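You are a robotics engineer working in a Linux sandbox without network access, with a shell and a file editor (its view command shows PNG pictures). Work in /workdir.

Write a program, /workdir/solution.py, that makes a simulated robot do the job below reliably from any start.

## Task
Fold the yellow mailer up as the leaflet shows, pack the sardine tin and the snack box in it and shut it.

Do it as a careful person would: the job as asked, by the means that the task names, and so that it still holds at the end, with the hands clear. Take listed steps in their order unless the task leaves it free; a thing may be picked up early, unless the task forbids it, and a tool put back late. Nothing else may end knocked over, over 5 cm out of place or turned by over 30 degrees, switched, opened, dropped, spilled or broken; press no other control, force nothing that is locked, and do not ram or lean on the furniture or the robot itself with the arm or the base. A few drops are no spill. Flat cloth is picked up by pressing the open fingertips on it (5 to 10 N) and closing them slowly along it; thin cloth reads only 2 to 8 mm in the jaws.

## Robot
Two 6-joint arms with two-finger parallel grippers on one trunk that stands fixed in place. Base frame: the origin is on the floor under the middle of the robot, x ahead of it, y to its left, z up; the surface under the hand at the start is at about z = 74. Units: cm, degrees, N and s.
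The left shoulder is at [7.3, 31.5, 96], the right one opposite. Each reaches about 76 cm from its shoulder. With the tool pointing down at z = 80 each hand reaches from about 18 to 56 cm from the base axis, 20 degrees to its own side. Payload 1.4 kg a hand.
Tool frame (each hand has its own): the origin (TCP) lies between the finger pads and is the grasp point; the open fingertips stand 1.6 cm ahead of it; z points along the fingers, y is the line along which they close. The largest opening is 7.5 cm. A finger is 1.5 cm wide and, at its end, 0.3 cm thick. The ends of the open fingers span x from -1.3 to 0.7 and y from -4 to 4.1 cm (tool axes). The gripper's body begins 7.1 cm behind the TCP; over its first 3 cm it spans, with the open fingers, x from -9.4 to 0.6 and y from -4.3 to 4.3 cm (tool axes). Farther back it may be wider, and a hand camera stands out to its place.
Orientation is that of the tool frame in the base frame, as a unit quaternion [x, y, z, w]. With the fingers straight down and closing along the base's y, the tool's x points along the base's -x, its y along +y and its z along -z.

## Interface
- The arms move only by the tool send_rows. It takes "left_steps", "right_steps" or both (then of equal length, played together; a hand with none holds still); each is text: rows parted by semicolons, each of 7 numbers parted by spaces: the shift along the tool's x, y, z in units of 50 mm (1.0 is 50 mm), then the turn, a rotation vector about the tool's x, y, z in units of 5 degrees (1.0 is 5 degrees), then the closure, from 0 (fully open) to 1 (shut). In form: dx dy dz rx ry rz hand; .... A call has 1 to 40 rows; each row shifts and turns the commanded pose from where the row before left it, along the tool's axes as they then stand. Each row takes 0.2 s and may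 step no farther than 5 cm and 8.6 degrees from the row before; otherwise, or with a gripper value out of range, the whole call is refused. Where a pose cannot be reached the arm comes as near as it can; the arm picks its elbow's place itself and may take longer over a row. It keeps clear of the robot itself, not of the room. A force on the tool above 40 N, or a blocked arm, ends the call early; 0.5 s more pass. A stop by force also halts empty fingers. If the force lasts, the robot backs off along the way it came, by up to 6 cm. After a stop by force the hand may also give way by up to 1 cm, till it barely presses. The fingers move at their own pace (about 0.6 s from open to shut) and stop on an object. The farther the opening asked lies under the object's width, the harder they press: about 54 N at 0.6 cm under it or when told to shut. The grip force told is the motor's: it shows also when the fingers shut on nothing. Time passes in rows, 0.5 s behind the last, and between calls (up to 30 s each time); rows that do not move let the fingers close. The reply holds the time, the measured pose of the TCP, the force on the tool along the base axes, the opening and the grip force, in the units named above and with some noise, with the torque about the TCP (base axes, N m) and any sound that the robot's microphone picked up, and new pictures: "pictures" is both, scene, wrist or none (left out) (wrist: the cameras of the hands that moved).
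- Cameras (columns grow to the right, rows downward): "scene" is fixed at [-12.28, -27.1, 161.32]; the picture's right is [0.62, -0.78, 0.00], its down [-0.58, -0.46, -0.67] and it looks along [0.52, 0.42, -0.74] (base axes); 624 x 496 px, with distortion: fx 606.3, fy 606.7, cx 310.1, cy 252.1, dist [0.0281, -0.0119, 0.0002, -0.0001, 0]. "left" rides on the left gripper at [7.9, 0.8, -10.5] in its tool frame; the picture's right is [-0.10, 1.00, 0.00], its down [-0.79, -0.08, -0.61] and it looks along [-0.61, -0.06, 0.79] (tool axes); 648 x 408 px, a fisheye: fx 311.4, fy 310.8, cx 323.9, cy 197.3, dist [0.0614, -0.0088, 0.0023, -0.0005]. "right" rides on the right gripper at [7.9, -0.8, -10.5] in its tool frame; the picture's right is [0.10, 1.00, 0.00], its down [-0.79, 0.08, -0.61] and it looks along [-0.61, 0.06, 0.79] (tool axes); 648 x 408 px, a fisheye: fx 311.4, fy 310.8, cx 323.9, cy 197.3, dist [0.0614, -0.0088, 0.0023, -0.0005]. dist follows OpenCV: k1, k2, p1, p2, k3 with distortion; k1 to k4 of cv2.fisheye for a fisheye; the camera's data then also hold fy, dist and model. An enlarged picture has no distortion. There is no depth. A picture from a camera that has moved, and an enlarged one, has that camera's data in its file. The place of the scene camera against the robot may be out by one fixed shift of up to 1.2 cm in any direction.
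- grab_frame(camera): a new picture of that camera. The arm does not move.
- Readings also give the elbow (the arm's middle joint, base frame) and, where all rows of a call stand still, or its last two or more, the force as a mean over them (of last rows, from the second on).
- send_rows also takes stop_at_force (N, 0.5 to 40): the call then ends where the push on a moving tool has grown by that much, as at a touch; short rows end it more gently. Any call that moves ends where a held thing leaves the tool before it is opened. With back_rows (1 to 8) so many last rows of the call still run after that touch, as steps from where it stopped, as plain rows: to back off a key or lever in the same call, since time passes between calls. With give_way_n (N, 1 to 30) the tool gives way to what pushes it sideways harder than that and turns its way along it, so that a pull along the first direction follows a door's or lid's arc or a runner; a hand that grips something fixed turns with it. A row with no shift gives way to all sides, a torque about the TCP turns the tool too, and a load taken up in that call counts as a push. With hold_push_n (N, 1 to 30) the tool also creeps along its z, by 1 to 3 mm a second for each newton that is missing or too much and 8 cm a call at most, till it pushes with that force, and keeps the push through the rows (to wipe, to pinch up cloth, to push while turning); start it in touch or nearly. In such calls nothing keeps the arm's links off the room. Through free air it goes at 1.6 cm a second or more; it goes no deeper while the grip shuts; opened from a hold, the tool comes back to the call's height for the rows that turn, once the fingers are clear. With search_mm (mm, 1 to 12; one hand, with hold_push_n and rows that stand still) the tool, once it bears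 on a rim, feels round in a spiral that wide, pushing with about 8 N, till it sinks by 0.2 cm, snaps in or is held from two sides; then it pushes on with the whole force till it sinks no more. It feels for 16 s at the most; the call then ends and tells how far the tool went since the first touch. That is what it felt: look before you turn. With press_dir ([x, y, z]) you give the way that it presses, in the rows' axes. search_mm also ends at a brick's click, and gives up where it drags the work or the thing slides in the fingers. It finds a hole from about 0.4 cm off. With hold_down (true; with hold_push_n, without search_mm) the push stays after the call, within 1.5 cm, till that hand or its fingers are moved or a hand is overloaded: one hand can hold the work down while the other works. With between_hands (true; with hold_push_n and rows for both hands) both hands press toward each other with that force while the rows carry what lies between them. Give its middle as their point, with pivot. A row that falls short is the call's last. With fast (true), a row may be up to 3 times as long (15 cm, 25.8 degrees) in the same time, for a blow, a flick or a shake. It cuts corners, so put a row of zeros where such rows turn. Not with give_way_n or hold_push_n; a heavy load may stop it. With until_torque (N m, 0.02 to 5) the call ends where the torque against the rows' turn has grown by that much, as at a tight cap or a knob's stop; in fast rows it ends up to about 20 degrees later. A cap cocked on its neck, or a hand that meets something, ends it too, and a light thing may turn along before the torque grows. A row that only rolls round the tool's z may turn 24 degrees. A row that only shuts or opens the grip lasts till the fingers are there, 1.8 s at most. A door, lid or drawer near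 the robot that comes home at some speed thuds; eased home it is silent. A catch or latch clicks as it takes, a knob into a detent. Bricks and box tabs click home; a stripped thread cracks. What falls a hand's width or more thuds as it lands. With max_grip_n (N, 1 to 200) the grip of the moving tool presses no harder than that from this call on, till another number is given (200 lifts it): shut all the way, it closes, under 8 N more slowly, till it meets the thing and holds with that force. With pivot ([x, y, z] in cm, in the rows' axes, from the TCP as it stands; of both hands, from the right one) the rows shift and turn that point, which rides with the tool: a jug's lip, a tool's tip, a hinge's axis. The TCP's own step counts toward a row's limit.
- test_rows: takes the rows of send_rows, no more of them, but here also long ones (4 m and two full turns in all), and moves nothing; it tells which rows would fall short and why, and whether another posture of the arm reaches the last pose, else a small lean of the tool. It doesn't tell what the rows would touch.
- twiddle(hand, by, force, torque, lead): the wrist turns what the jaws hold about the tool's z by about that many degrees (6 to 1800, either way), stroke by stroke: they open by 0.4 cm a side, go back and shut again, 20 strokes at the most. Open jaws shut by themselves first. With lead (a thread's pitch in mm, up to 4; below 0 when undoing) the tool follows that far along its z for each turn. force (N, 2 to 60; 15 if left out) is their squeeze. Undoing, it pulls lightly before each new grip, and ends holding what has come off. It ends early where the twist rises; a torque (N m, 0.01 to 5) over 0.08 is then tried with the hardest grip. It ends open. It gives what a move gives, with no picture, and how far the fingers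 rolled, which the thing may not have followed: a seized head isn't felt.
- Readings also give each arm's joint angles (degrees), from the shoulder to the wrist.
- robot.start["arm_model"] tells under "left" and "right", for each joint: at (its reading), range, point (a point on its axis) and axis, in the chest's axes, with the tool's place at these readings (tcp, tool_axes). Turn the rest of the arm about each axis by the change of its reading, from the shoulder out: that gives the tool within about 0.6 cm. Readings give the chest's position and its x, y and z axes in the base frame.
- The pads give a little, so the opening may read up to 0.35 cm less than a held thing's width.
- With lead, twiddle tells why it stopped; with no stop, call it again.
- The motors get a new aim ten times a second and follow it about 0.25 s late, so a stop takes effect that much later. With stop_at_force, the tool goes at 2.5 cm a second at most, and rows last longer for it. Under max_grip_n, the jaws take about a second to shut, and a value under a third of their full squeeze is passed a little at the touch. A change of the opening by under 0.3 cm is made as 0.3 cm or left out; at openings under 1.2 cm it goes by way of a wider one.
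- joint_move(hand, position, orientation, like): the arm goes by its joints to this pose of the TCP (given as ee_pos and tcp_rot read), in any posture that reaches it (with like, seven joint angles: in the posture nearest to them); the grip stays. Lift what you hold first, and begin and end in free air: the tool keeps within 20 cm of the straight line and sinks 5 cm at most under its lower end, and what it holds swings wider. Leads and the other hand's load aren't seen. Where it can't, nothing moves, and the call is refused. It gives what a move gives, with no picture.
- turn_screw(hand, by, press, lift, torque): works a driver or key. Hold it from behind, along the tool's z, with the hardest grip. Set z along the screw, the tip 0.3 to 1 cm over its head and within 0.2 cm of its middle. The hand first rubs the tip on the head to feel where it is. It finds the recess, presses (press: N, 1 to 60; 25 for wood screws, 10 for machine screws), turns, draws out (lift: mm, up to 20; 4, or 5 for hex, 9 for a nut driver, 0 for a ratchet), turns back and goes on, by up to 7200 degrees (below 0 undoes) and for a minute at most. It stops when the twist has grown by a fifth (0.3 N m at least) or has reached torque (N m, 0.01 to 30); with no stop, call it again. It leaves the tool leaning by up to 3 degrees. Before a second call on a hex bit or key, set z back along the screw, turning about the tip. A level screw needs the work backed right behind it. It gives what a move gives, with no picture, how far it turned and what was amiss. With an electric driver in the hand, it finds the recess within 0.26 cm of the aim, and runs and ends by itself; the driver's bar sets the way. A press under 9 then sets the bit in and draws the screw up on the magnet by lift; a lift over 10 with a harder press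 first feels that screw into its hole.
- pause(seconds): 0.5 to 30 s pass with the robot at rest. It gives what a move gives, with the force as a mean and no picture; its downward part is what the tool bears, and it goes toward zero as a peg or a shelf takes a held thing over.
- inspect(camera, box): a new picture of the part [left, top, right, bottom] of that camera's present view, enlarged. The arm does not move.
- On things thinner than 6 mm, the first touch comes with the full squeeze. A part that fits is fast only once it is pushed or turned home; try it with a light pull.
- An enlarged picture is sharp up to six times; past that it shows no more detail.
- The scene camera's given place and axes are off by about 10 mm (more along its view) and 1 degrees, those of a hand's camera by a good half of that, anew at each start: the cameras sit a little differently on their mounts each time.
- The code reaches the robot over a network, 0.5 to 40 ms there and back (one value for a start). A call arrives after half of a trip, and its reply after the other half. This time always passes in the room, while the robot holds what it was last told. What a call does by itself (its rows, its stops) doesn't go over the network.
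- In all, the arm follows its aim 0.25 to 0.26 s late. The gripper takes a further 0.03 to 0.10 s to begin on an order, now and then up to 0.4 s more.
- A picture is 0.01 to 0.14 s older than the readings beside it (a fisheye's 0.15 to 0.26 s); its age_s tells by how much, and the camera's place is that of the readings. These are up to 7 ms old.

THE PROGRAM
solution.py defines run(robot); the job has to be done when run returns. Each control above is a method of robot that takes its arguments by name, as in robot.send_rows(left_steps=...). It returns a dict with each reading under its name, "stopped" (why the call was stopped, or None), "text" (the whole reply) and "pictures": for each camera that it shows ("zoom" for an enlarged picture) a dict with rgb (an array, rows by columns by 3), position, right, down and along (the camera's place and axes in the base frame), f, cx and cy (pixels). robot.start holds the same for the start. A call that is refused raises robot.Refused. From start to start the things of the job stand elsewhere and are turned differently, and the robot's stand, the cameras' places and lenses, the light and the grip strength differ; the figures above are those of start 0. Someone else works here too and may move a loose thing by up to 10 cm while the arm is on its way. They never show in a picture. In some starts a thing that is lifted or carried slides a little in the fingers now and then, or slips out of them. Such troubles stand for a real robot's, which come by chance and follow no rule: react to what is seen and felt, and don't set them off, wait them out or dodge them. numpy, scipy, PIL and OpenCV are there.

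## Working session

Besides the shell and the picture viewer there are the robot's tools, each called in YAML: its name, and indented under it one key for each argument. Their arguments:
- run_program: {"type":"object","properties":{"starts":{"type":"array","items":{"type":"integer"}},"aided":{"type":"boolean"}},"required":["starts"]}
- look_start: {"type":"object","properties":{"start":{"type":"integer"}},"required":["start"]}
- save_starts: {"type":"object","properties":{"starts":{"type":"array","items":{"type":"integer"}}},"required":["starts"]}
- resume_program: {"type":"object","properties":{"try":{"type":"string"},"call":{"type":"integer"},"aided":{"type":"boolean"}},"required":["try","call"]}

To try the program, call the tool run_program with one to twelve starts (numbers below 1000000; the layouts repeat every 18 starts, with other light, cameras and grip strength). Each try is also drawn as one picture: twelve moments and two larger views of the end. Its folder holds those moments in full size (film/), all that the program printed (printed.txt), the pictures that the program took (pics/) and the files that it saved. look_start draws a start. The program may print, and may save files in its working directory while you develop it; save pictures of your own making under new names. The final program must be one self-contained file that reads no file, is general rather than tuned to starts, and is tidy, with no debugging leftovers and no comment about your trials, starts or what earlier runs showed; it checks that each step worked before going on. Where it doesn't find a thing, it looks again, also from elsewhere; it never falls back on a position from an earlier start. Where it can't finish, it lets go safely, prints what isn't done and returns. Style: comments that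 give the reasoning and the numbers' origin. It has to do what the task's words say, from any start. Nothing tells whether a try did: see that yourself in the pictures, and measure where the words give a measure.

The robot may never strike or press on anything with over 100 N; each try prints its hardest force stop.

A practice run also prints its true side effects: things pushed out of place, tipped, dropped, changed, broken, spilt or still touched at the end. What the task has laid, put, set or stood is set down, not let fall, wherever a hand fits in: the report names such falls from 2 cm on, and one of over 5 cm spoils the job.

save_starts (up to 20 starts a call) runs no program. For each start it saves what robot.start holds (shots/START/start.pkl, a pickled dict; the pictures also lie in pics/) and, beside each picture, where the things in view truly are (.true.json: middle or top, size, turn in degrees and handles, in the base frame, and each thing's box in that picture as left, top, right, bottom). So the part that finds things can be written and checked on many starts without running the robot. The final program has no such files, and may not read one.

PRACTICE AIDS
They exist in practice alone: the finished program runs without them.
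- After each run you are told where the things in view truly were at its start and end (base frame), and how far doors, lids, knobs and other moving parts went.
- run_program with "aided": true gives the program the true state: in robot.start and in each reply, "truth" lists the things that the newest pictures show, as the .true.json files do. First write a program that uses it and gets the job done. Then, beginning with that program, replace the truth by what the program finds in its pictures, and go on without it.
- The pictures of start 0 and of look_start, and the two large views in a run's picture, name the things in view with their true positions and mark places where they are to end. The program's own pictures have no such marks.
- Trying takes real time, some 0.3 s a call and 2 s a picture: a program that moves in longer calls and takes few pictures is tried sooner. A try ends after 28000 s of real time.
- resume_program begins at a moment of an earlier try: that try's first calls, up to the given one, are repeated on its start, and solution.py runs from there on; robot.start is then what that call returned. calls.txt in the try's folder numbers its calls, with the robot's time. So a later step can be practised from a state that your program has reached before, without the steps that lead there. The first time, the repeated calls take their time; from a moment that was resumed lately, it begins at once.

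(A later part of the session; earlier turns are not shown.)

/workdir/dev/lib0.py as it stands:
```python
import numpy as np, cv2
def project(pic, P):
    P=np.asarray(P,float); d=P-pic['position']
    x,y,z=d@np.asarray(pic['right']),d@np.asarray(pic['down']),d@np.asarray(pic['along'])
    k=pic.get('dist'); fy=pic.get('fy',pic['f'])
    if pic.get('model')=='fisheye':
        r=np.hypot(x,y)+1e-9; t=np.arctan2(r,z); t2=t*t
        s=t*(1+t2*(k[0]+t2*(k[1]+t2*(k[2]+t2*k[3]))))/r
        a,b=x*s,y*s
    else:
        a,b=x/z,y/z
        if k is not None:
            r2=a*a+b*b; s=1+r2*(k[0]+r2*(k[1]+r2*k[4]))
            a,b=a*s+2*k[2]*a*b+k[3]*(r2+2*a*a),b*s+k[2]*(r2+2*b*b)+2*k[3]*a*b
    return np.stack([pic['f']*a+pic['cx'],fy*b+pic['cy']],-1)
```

```bash
cd /workdir; ls dev runs | head -120; cat solution.py
```

```text
dev:
__pycache__
bot.py
box.py
cal_1.pkl
cal_15.pkl
calib1.py
calib2.py
core.py
exp.py
fitk.py
kin.py
last.sh
lib0.py
mont.py
p1.py
p2.py
p3.py
p4.py
p5.py
p6.py
p7.py
p8.py
p9.py
st.py
st_a.pkl
st_b.pkl
st_c.pkl
st_d.pkl
st_e.pkl
st_f.pkl
top.py
true_pose.npy
vis.py

runs:
002_start0
003_start9
004_start15
005_start15
006_start15
007_start1
007_start15
008_start9
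009_start2
010_start17
011_start9
012_start1
012_start15
013_start1
014_start15
015_start15
016_start15
017_start15
018_start15
019_start15
020_start15
021_start15
022_start15
023_start15
024_start15
025_start15
026_start15
027_start15
028_start15
029_start15
030_start15
031_start15
032_start15
033_start15
034_start15
035_start15
036_start15
037_start15
038_start15
import sys,importlib,traceback
sys.path.insert(0,'/workdir/dev')
def run(robot):
    import exp; importlib.reload(exp)
    try: exp.run(robot)
    except Exception: open('log.txt','a').write(traceback.format_exc()[-900:])
```

```bash
cd /workdir/dev; cat core.py; echo ------; cat bot.py
```

```text
import numpy as np, cv2, pickle, os, json
from scipy.spatial.transform import Rotation as Rot
from lib0 import project
TABLE=74.0
def rv(v): return Rot.from_rotvec(np.radians(np.asarray(v,float))).as_matrix()
def pose(p,R=np.eye(3)):
    T=np.eye(4);T[:3,:3]=R;T[:3,3]=p;return T
def flat(x,y,a,z=TABLE): return pose([x,y,z],rv([0,0,a]))
def inv(T): return np.linalg.inv(T)
def app(T,P): return np.asarray(P,float)@T[:3,:3].T+T[:3,3]
DOWN=np.diag([-1.,1,-1])
def ori(yaw,lean=(0,0)):
    """yaw: direction of the finger's sloping back; lean: the hand's top leans toward (x,y) by so many degrees"""
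    return rv([-lean[1],lean[0],0])@rv([0,0,yaw])@DOWN
TIP=np.array([0.1,0,1.6])
def at(p,R,pt=TIP): return pose(np.asarray(p,float)-R@np.asarray(pt,float),R)
def ik(side,T):
    R=T[:3,:3];W=T[:3,3]-16.64*R[:,2]-4.44*R[:,0]-[6,30 if side=='left' else -30,96]
    az=np.arctan2(W[1],W[0]);e=np.array([np.cos(az),np.sin(az),0]);n=np.array([-e[1],e[0],0])
    z=R[:,2];sd=np.arcsin(np.clip(z@n,-1,1));pit=np.arctan2(z@e,z[2])%(2*np.pi)
    r=W@e-2-7.4*np.sin(pit);h=W[2]-7.4*np.cos(pit);d=np.hypot(r,h)
    c=(d*d-26.4**2-25.22**2)/(2*26.4*25.22)
    el=np.arccos(np.clip(c,-1,1));sh=np.arctan2(r,h)-np.arctan2(25.22*np.sin(el),26.4+25.22*np.cos(el))
    x0=e*np.cos(pit)-np.array([0,0,1])*np.sin(pit);y0=np.cross(z,x0)
    ro=np.arctan2(R[:,0]@y0,R[:,0]@x0)
    q=np.degrees([az,sh,el,pit-sh-el,sd,ro]);q[2]+=13.76;q[3]-=13.76
    m=min(88-abs(q[3]),88-abs(q[4]),118-abs(q[5]),175-q[2],118-q[1],q[1]+88,(51.6-d)*10)
    return q,m
class Bot:
    def __init__(s,robot):
        s.r=robot;s.last=robot.start;s.f=open('log.txt','w');s.M=np.eye(4);s.K=None;s.pt={'left':TIP,'right':TIP};s.dq=False;s.n=0;s.truth={};s.rec=[]
        s.cmd={h:s.meas(h) for h in('left','right')}
        s.grip={h:float(np.clip(1-s.last[h+'_opening']/7.5,0,1)) for h in s.cmd}
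        s.note(robot.start);s.scene=robot.start['pictures'].get('scene')
    def log(s,*a): print(*a,file=s.f,flush=True)
    def meas(s,h): return pose(s.last[h+'_ee_pos'],Rot.from_quat(s.last[h+'_tcp_rot']).as_matrix())
    def note(s,r):
        s.now={t['name'].replace('yellow mailer ',''):t for t in r.get('truth',[])};s.truth.update(s.now)
    def angles(s):
        ab=lambda n:''.join(w[0] for w in n.split()).upper() if 'wing' not in n else n[0].upper()+'WING'
        o=' '.join(f"{ab(n)}={t['now']:.0f}" for n,t in sorted(s.now.items()) if 'now' in t and abs(t['now'])>0.7)
        t=s.now.get('yellow mailer')
        return o+(f" M={t['centre']},{t['yaw']+90:.0f},t{t['tilt']}" if t else '')
    def show(s,tag,hands=('left','right')):
        o=''
        for h in hands:
            p=app(s.where(h),s.pt[h]);F=s.M[:3,:3].T@s.last[h+'_force']
            o+=f" {h[0].upper()}({p[0]:.2f},{p[1]:.2f},{p[2]:.2f}) F({F[0]:.0f},{F[1]:.0f},{F[2]:.0f}) o{s.last[h+'_opening']}"
            if s.dq: o+=' dq'+str((ik(h,s.cmd[h])[0]-ik(h,s.meas(h))[0]).round(1))
        x=[l for l in s.last['text'].split('\n') if not l.startswith(('time','left_','right_','chest','left joints','right joints','stops so far','stopped in'))]
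        s.log(f"#{s.n} {tag} t{s.last['time']:.0f}{o} | {s.angles()}",s.last['stopped'] or '',*x)
    def call(s,name,**k):
        r=getattr(s.r,name)(**k);s.n+=1;s.note(r)
        if 'left_ee_pos' in r: s.last=r
        return r
    def go(s,left=None,right=None,step=3.0,turn=7.0,tag='',gl=None,gr=None,still=0,**kw):
        """left/right: pose, (pose, opening) or a list of these in the frame s.M; equal lengths played together"""
        W={h:(w if isinstance(w,list) else [w]) for h,w in(('left',left),('right',right)) if w is not None}
        W={h:[(s.rd(h,x[0]),1-x[1]/7.5) if isinstance(x,tuple) else (s.rd(h,x),None) for x in w] for h,w in W.items()}
        for h,g in(('left',gl),('right',gr)):
            if g is not None: s.grip[h]=g;W.setdefault(h,[(s.cmd[h],None)])
        N=max(len(w) for w in W.values());rows={h:[] for h in W};cur={h:s.cmd[h] for h in W}
        for i in range(N):
            tg={h:w[min(i,len(w)-1)] for h,w in W.items()}
            d={h:(tg[h][0][:3,3]-cur[h][:3,3],Rot.from_matrix(cur[h][:3,:3].T@tg[h][0][:3,:3]).as_rotvec(degrees=True)) for h in W}
            n=max(1,*[int(np.ceil(max(np.linalg.norm(a)/step,np.linalg.norm(b)/turn)-1e-6)) for a,b in d.values()])
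            for h in W:
                q,m=ik(h,tg[h][0])
                if m<0.5: raise Exception(f'LIMIT {h} {tag} {q.round()} {m:.0f}')
                R=cur[h][:3,:3];g0=s.grip[h];g1=g0 if tg[h][1] is None else float(np.clip(tg[h][1],0,1))
                for k in range(n):
                    rows[h].append(' '.join(f'{v:.5f}' for v in[*(R.T@d[h][0]/n/5),*(d[h][1]/n/5),g0+(g1-g0)*(k+1)/n]));R=R@rv(d[h][1]/n)
                cur[h]=tg[h][0];s.grip[h]=g1
        for h in W: rows[h]+=[f'0 0 0 0 0 0 {s.grip[h]:.5f}']*still
        n=len(next(iter(rows.values())))
        for i in range(0,n,40):
            k=dict(kw)
            if i+40<n: k.pop('pictures',None)
            r=s.call('send_rows',**{h+'_steps':';'.join(v[i:i+40]) for h,v in rows.items()},**k)
            bad=r['stopped'] or 'hand out of reach' in r['text']
            if bad: break
        for h in W: s.cmd[h]=s.meas(h) if bad else cur[h]
        if not bad:
            for h in W: s.rec.append((h,tag,s.cmd[h],s.meas(h),s.last[h+'_force'],s.last[h+'_moment']))
            pickle.dump(s.rec,open('rec.pkl','wb'))
        s.show(tag,tuple(W));return r
    def settle(s,h,T,o=None,tag='',**kw):
        s.go(**{h:T if o is None else (T,o)},tag=tag,**kw)
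        D=inv(s.where(h))@T
        if np.linalg.norm(app(D,TIP)-TIP)>.1 or np.degrees(Rot.from_matrix(D[:3,:3]).magnitude())>.7: s.cmd[h]=s.meas(h);s.go(**{h:T},tag='fix')
    def box(s):
        t=s.truth['yellow mailer'];s.M=flat(*t['centre'][:2],t['yaw']+90)
    def rd(s,h,T): return s.K[h].read(s.M@T) if s.K else s.M@T
    def test(s,left=None,right=None):
        k={}
        for h,T in(('left',left),('right',right)):
            if T is None: continue
            T=s.K[h].read(s.M@T) if s.K else s.M@T;D=inv(s.cmd[h])@T
            k[h+'_steps']=' '.join(f'{v:.4f}' for v in[*D[:3,3]/5,*Rot.from_matrix(D[:3,:3]).as_rotvec(degrees=True)/5,s.grip[h]])
        try: return s.r.test_rows(**k)
        except s.r.Refused as e: return {'text':'REFUSED '+str(e)}
    def jm(s,h,T,tag='jm'):
        T=s.K[h].read(s.M@T) if s.K else s.M@T
        s.call('joint_move',hand=h,position=list(T[:3,3]),orientation=list(Rot.from_matrix(T[:3,:3]).as_quat()));s.cmd[h]=T;s.show(tag,(h,))
    def here(s,h): return inv(s.M)@(s.K[h].true(s.cmd[h]) if s.K else s.cmd[h])
    def where(s,h): return inv(s.M)@(s.K[h].true(s.meas(h)) if s.K else s.meas(h))
    def loadcal(s,n):
        from kin import Kin
        s.K={}
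        for h,(X,x) in pickle.load(open(f'/workdir/dev/cal_{n}.pkl','rb')).items(): s.K[h]=Kin(h,X);s.K[h].x=x
    def save(s,name): pickle.dump((s.cmd,s.grip,s.M,s.n,s.scene),open(f'/workdir/dev/st_{name}.pkl','wb'));s.log('SAVED',name,s.n)
    def load(s,name): s.cmd,s.grip,s.M,s.n,s.scene=pickle.load(open(f'/workdir/dev/st_{name}.pkl','rb'))
    def up(s,h,d): return pose([0,0,d])@s.here(h)
    def snap(s,name,c=(0,0,3),half=22):
        p=s.scene
        u=project(p,app(s.M,c));k=half*p['f']/np.linalg.norm(app(s.M,c)-p['position'])
        box=[max(0,u[0]-k),max(0,u[1]-k*.8),min(624,u[0]+k),min(496,u[1]+k*.8)]
        r=s.call('inspect',camera='scene',box=[int(b) for b in box]);cv2.imwrite(f's{s.n:03d}_{name}.png',r['pictures']['zoom']['rgb'][:,:,::-1]);return r
    def zoom(s,h,name,box):
        r=s.call('inspect',camera=h,box=box);cv2.imwrite(f's{s.n:03d}_{name}.png',r['pictures']['zoom']['rgb'][:,:,::-1]);return r
    def cam(s,h,name):
        r=s.call('grab_frame',camera=h);p=r['pictures'][h];cv2.imwrite(f's{s.n:03d}_{name}.png',p['rgb'][:,:,::-1])
        pickle.dump((p,s.meas(h) if h!='scene' else None,{k:v for k,v in s.last.items() if k!='pictures'}),open(f's{s.n:03d}_{name}.pkl','wb'));return p
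def truepose(robot):
    P=np.load('/workdir/dev/true_pose.npy');t=[t for t in robot.start['truth'] if t['name']=='yellow mailer'][0]
    i=np.argmin(np.linalg.norm(P[:,:2]-t['centre'][:2],axis=1));return flat(P[i,0],P[i,1],np.degrees(P[i,2]))

S=np.diag([1.,-1,1,1])
def mir(T,h): return T if h=='left' else S@T@S
------
from box import *
from kin import Kin,chain,grav,SAG
GIVE=np.degrees(1/np.array([80,80,80,10,10,10.]))
FLEX=np.array([0,.09,.08,.83,1.5,.7])
SIDE={'left':1,'right':-1};OTHER={'left':'right','right':'left'}
def angle(A,B): return np.degrees(Rot.from_matrix(A[:3,:3].T@B[:3,:3]).magnitude())
class Way:
    def __init__(s,T,gap=None,force=None,pt=TIP,torque=None): s.T,s.gap,s.force,s.pt,s.torque=T,gap,force,np.array(pt,float),torque
    def on(s,h):
        if h=='left': return s
        m=np.array([1,-1,1]);return Way(S@s.T@S,s.gap,None if s.force is None else m*s.force,m*s.pt,None if s.torque is None else -m*s.torque)
def way(p,R,gap=None,force=None,pt=TIP): return Way(at(p,R,pt),gap,force,pt)
class Rig(Bot):
    def command(s,h,w):
        T=s.K[h].read(s.M@w.T)
        if w.force is None: return T
        q=ik(h,T)[0];T0,ax=chain(h,q);p=app(T0,w.pt);F=s.M[:3,:3]@w.force
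        tau=np.array([a@np.cross(p-o,F)/100 for o,a in ax])
        if w.torque is not None: tau+=np.array([a@s.M[:3,:3]@w.torque for o,a in ax])
        return chain(h,q+(GIVE+FLEX)*tau)[0]@inv(T0)@T
    def where(s,h):
        T=s.meas(h);q=ik(h,T)[0];dq=ik(h,s.cmd[h])[0]-q;dq[:3]=0
        return inv(s.M)@s.K[h].fk(q-dq*FLEX/GIVE,grav(h,q),s.K[h].x)
    def move(s,h,ways,mirror=True,**k): return s.both({h:ways},mirror,**k)
    def both(s,W,mirror=True,**k):
        a={}
        for h,ws in W.items():
            ws=[(w.on(h) if mirror else w) for w in(ws if isinstance(ws,list) else [ws])];s.pt[h]=ws[-1].pt
            a[h]=[s.command(h,w) if w.gap is None else (s.command(h,w),w.gap) for w in ws]
        return s.go(**a,**k)
    def rd(s,h,T): return T
    def place(s,h,ways,tol=.1,mirror=True,**k):
        s.move(h,ways,mirror,still=2,**k);w=ways[-1] if isinstance(ways,list) else ways;v=w.on(h) if mirror else w
        for i in range(2):
            T=s.where(h)
            if np.linalg.norm(app(T,v.pt)-app(v.T,v.pt))<tol and angle(T,v.T)<.8: break
            C=s.command(h,v);s.cmd[h]=s.meas(h)@pose([0,0,0]);s.go(**{h:C},tag='fix');
    def at(s,h): return mir(s.where(h),h)
    def lift(s,h,d,gap=None,**k):
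        T=s.at(h);return s.move(h,[Way(pose([0,0,z])@T,gap) for z in(.3,d)],**k)
    def jaw(s,h,gap,**k): return s.go(**{'g'+h[0]:1-gap/7.5},**k)
```

```bash
cd /workdir/dev; cat box.py; echo ------; cat st.py; echo -----; cat p9.py; echo -----; cat p6.py; echo ----; cat exp.py; cat last.sh
```

```text
from core import *
# name: parent, hinge point, outward direction, outline (flat mailer frame)
def _both(h): return h+[(x,-y) for x,y in h[::-1] if y]
PAN={'floor':(None,(0,0),(1,0),_both([(-6.15,10.32),(6.15,10.32)])),
 'front':('floor',(-6.15,0),(-1,0),_both([(-11.31,0),(-11.45,.55),(-11.85,.95),(-12.4,1.1),(-12.4,10.03),(-6.15,10.03)])),
 'back':('floor',(6.15,0),(1,0),_both([(6.15,10.03),(12.44,10.03)])),
 'lid':('back',(12.44,0),(1,0),_both([(12.44,9.23),(24.36,9.23)])),
 'tuck':('lid',(24.36,0),(1,0),_both([(24.36,8.76),(28.0,8.75),(28.75,8.57),(29.49,8.09),(29.93,7.4),(30.12,6.65)]))}
for s,c in((1,'L'),(-1,'R')):
    for n,p,y,o in(('fe','front',10.,[(-12.19,10),(-11.96,13.25),(-10.6,15.71),(-6.85,15.71),(-6.47,15.35),(-6.47,10)]),
      ('be','back',10.,[(6.47,10),(6.47,15.35),(6.85,15.71),(10.66,15.71),(12.04,13.25),(12.25,10)]),
      ('out','floor',10.32,[(-6.3,10.32),(-6.3,16.63),(6.3,16.63),(6.3,10.32)]),
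      ('top','out'+c,16.63,[(-5.87,16.63),(-5.87,17.31),(5.87,17.31),(5.87,16.63)]),
      ('in','top'+c,17.31,[(-5.87,17.31),(-5.57,23.37),(5.57,23.37),(5.87,17.31)]),
      ('wing','lid',9.21,[(12.7,9.21),(12.9,10.15),(13.29,11.03),(13.99,11.91),(15.04,12.86),(16.49,13.85),(17.8,14.59),(21.88,14.59),(23.74,9.21)])):
        PAN[n+c]=(p,({'fe':-6.15,'be':6.15,'wing':12.44}.get(n,0),s*y),(0,s),[(a,s*b) for a,b in o])
HINGE={n:pose([*h,.15],rv([0,0,np.degrees(np.arctan2(d[1],d[0]))])) for n,(p,h,d,o) in PAN.items()}
def fold(A):
    """flat -> folded transform of each panel"""
    F={}
    for n,(p,*_) in PAN.items(): F[n]=np.eye(4) if p is None else F[p]@HINGE[n]@pose([0,0,0],rv([0,-A.get(n,0),0]))@inv(HINGE[n])
    return F
def handpts(o,d=.45):
    P=[]
    for h in np.arange(0,8.7,d):
        xb=np.interp(h,[0,2.7,4.3,5.4,6.3,8.6],[-.45,-2.6,-4.6,-6.5,-9.3,-9.4]);t=np.interp(h,[0,3,6.5,8.5],[.25,.7,2.4,2.4])
        for x in np.linspace(xb,.7,int((.7-xb)/d)+2):
            for s in(1,-1):
                P+=[(x,s*o/2,1.6-h,s),(x,s*(o/2+t),1.6-h,s)]
    for x in np.arange(-9.4,.7,d*1.5):
        for y in np.arange(-4.3,4.4,d*1.5): P+=[(x,y,1.6-8.6,0),(x,y,1.6-10.3,0)]
    for h in np.arange(10.3,22,1):
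        for a in np.arange(0,6.28,.35): P.append((-4.44+3.1*np.cos(a),3.1*np.sin(a),1.6-h,0))
    for t in np.linspace(0,1,10): P+=[(t*8,y,1.6-11-t*3,2) for y in(-.6,.6)]
    for x in(7,8.4,9.8):
        for y in(-1.6,0,1.6):
            for h in(11.9,13.4,15): P.append((x,y,1.6-h,2))
    return np.array(P)
def pandist(n,Q):
    o=np.array(PAN[n][3],float);a=o;e=np.roll(o,-1,0)-o;d=Q[:,None,:2]-a
    t=np.clip((d*e).sum(2)/((e*e).sum(1)+1e-9),0,1);D=np.linalg.norm(d-t[...,None]*e,axis=2).min(1)
    cr=((a[:,1]>Q[:,None,1])!=(a[:,1]+e[:,1]>Q[:,None,1]))&(d[...,0]<e[:,0]*d[...,1]/np.where(e[:,1]==0,1e-9,e[:,1]))
    D[cr.sum(1)%2==1]=0
    return np.hypot(D,np.maximum(np.abs(Q[:,2]-.15)-.15,0))
def clear(T,o,A,B=np.eye(4),skip=(),lim=1.0):
    """T: tool in the table frame; B: floor in the table frame"""
    H=handpts(o);P=app(T,H[:,:3]);F=fold(A);out={}
    def note(n,d):
        i=d.argmin()
        if d[i]<lim: out[n]=f"{d[i]:.1f}@{'bc+-'[[0,2,1,-1].index(H[i,3])]}h{1.6-H[i,2]:.0f}x{H[i,0]:.0f}"
    note('table',P[:,2])
    for n in PAN:
        Q=app(inv(B@F[n]),P);d=pandist(n,Q)
        if n in skip: d[np.abs(H[:,3])==1]=9
        note(n,d)
    return out
def draw(items,eye=(-50,-40,45),look=(0,0,6),f=620,size=(400,330)):
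    eye=np.array(eye,float);z=np.array(look)-eye;z/=np.linalg.norm(z);x=np.cross(z,[0,0,1]);x/=np.linalg.norm(x)
    c=dict(position=eye,along=z,right=x,down=np.cross(z,x),f=f,cx=size[0]/2,cy=size[1]/2);im=np.full((size[1],size[0],3),235,np.uint8);L=[]
    for it in items:
        if isinstance(it[0],dict):
            F=fold(it[0]);B=it[1] if len(it)>1 else np.eye(4)
            for n in PAN: P=app(B@F[n],[(*p,.15) for p in PAN[n][3]]);L.append((np.linalg.norm(P.mean(0)-eye)+(20 if P[:,2].max()<.5 else 0),P,1))
        else:
            for p in app(it[0],handpts(it[1],.6)[:,:3]): L.append((np.linalg.norm(p-eye),p,0))
    for d,P,k in sorted(L,key=lambda t:-t[0]):
        u=project(c,P).round().astype(np.int32)
        if k: cv2.fillPoly(im,[u],(60,200,240));cv2.polylines(im,[u],True,(0,70,110),1,cv2.LINE_AA)
        else: cv2.circle(im,tuple(map(int,u)),1,(60,60,60),-1)
    return im
def grasp(tip,dirn,cam,pt=TIP):
    """tool with its tip at `tip`, wrist in direction dirn, camera side toward cam"""
    z=-np.array(dirn,float);z/=np.linalg.norm(z);x=np.array(cam,float)-z*(z@cam);x/=np.linalg.norm(x)
    return at(tip,np.c_[x,np.cross(z,x),z],pt)
def body(side,T):
    """least x of the hand and wrist below z=97 (the trunk stands at x<15)"""
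    from kin import chain
    q,m=ik(side,T);_,ax=chain(side,q);P=np.r_[app(T,handpts(4,1.5)[:,:3]),[ax[4][0]-[3.5,0,3.5],ax[3][0]-[3.5,0,3.5]]]
    P=P[(P[:,2]<95)&(np.abs(P[:,1])<34)];return P[:,0].min() if len(P) else 99
sind=lambda a:np.sin(np.radians(a));cosd=lambda a:np.cos(np.radians(a))
------
from bot import *
def wallgrip(th,la=20,y=5,r=2.4,gap=None,force=None,B=np.eye(4),back=0):
    d=np.array([-cosd(la),sind(la),0]);G=grasp(np.array([-6.15-r,y,.15])+back*d,d,[sind(la),cosd(la),0])
    return Way(B@fold({'front':th})['front']@G,gap,force)
def tilt(phi,lift=0): return pose([-6.15,0,.15+lift],rv([0,-phi,0]))@pose([6.15,0,-.15])
def eargrip(th,ep,phi,gap=None,force=None,back=0,al=29,r=3.2,y=12.3):
    d=np.array([sind(al),cosd(al),0]);G=grasp(np.array([6.15+r,y,.15])+back*d,d,[-cosd(al),sind(al),0])
    return Way(tilt(phi)@fold({'back':th,'beL':ep})['beL']@G,gap,force)
def rolled(psi): return pose([6.15,0,.15],rv([0,psi,0]))@pose([-6.15,0,-.15])
def tool(el,az,spin=0):
    """left hand: wrist at elevation el, azimuth az from +Y toward the front; spin 0: camera level, toward the front"""
    d=np.array([-cosd(el)*sind(az),cosd(el)*cosd(az),sind(el)]);x=rv(d*spin)@[-cosd(az),-sind(az),0]
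    return np.c_[x,np.cross(-d,x),-d]
def onlid(th,r,y,off=0): return app(fold({'back':th})['back'],[6.15+r,y,-off])
def lidgrip(th,al,r=13.5,y=8,gap=None,force=None,back=0,L=0,flip=1,B=np.eye(4)):
    d=np.array([sind(al),cosd(al),0]);G=grasp(np.array([6.15+r,y,.15])+back*d,d,flip*np.array([-cosd(al),sind(al),0]))
    return Way(B@fold({'back':th,'lid':L})['lid']@G,gap,force)
LID=[(30,15,17.5,2.2,16,0),(30,15,10.5,2.2,16,0),(50,15,9.8,1.5,17,0),(75,14.3,8.8,1.,20,3),(100,13,8,.7,28,6),(115,12,7.5,.6,40,8),(128,11,7.5,.5,52,10),(138,9.6,7.5,.4,58,10),(147,8.5,7.5,.3,62,10)]
def lidway(k): return way(onlid(*k[:4]),tool(*k[4:]),0)
def onear(n,th,ep,u,r,off):
    s=1 if n=='back' else -1;k=n[0]+'eL'
    return app(fold({n:th,k:ep})[k],[s*(6.15+r),10+u,-off])
BEAR=[(0,8,1.5,1.8,30,2),(0,4.2,1.5,1.8,30,2),(30,4.2,1.5,.8,30,10),(60,4.2,1.5,.6,30,18),(90,4.2,1.4,.4,30,25),(120,4.2,1.4,.3,30,28),(145,4.3,1.4,.4,30,30),(160,4.4,1.4,.5,30,32)]
def bear(k,th=86): return way(onear('back',th,*k[:4]),tool(k[4],k[5],SPIN),0)
SPIN=-10
FEAR=[(0,8,3,1.6,42,5),(0,4,3,1.6,42,5),(30,4.1,3,.6,42,5),(60,4.2,3,.6,42,3),(90,4.2,3,.6,42,0),(120,4.2,3,.5,42,-3),(145,4.3,3,.4,42,-6),(160,4.4,3,.3,42,-8)]
def fear(k): return way(onear('front',90,*k[:4]),tool(k[4],k[5],90),0)
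def siderow(lean,la): return rv([-lean,0,0])@rv([0,-la,0])@DOWN
def onside(a,g,u,off,x=-1.5):
    A={'outL':a,'topL':g/2,'inL':g/2};return app(fold(A)['inL'],[x,17.31+u,-off]),A
# outer angle, fold angle, distance along the inner wall, offset, lean, gap
SIDEP=[(20,0,4,1.6,55,0),(40,0,4,.7,55,0),(65,0,4,.35,55,0),(90,0,4,.3,50,0),(90,30,4,.25,42,1.5),(90,60,4,.15,34,4),(90,85,4,.1,26,6),(90,105,4,0,20,5.7),(90,130,4,0,14,4.6),(90,155,4,0,7,3),(90,172,4,0,2,1.7)]
def sideway(k,la=20):
    p,A=onside(*k[:4]);return way(p,siderow(k[4],la),k[5],pt=[.1,-k[5]/2,1.6])
def heel(rho,s=1): return pose([0,-s*10.32,0],rv([s*rho,0,0]))@pose([0,s*10.32,0])
-----
from p6 import *
W={'back':85,'front':90}
for k in BEAR: w=bear(k);print(k,app(w.T,TIP).round(1),clear(w.T,0,dict(W,beL=k[0]),lim=1.5))
for k in FEAR: w=fear(k);print(k,app(w.T,TIP).round(1),clear(w.T,0,dict(W,feL=k[0],beL=88),lim=1.5))
for k in SIDEP: w=sideway(k);print(k,app(w.T,w.pt).round(1),app(w.T,w.pt*[1,-1,1]).round(1),clear(w.T,k[5],dict(W,feL=90,beL=90,**onside(*k[:4])[1]),lim=.9))
k=dict(Hs=(-15,0,10),xs=(35,38,41),ys=(-4,2,8))
scan('bear','right',[bear(k) for k in BEAR],**k);scan('fear','right',[fear(k) for k in FEAR],**k);scan('side','right',[sideway(k) for k in SIDEP],**k)
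-----
from st import *
np.set_printoptions(suppress=True,linewidth=200,precision=1)
print('body',body('left',flat(35.5,-3,35)@wallgrip(85,40,5,B=pose([0,0,1])).T))
def scan(name,h,ways,Hs=(-30,-15,0,15),xs=(32,36,40,44),ys=(-8,0,8)):
    print(name,h)
    for H in Hs:
        f=lambda x,y:[flat(x,y,H)@w.on(h).T for w in ways]
        print('  h%4d'%H,' | '.join(' '.join(f"{max(-99,min(ik(h,T)[1] for T in f(x,y))):3.0f}/{min(body(h,T) for T in f(x,y)):2.0f}" for x in xs) for y in ys))
if __name__=='__main__':
  la=45
  scan('carpet','left',[wallgrip(f,la,5,B=rolled(p)) for p,f in((0,88),(35,60),(70,40))])
  scan('press','right',[way([9.7,6.5,.3],ori(-90,(0,25)),0)])
  scan('lean out','left',[wallgrip(f,la,5) for f in(90,35)])
  scan('lid','right',[lidway(k) for k in LID])
  for k in LID: print(k,clear(lidway(k).T,0,{'back':k[0],'front':60}))
  for f in(30,35,45): print(f,clear(wallgrip(f,la,5).T,.3,{'front':f,'back':146,'lid':4},skip=('front','feL'),lim=3))
  print(clear(way([9.7,6.5,.3],ori(-90,(0,25)),0).T,0,{'front':40,'back':70},rolled(70),lim=3))
----
from st import *
def run(robot):
    b=Rig(robot);b.load('d');b.loadcal(15);h='left';g='right';la=42
    G=lambda th,**k:wallgrip(th,la,5,**k)
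    b.M=flat(41,2,-15);b.move(h,G(88,B=pose([0,0,.3])),tag='carry',step=2,turn=5);b.place(h,G(100),tag='down')
    b.move(g,[way(onlid(28,15,20,-6),tool(25,5),0)],tag='near')
    b.place(g,lidway(LID[0]),tag='l0');b.move(g,lidway(LID[1]),step=1.5,tag='l1')
    for k,f in zip(LID[2:],(105,105,90,75,60,50,46)): b.both({g:lidway(k),h:G(f)},step=1.5,tag=f'l{k[0]}')
    b.move(g,way(onlid(149,8.3,7.5,0),tool(62,10),0,[-1.5,0,-3]),tag='push')
    b.snap('147',(0,0,5),25)
    for i in range(3): b.call('pause',seconds=15);b.show('held',(g,))
    b.save('e')
    for k,f in zip(LID[7:2:-1],(50,60,72,85,90)): b.both({g:lidway(k),h:G(f)},step=1.5,tag=f'l{k[0]}')
    b.move(g,way(onlid(72,14,20,1.5),tool(25,5),0),tag='off');b.place(h,G(90),tag='hold');b.save('f')
    b.snap('end',(4,0,8),28)
    for i in range(3): b.call('pause',seconds=30);b.show('rest',(h,))
#!/bin/bash
# last.sh [cols width]: log + montage of last run
rm -f /tmp/v.png; d=$(ls -d /workdir/runs/* | tail -1); echo $d; cat $d/log.txt; cd $d; ls s[0-9]*.png >/dev/null 2>&1 && /workdir/dev/mont.py /tmp/v.png ${1:-3} ${2:-500} s[0-9]*.png
```

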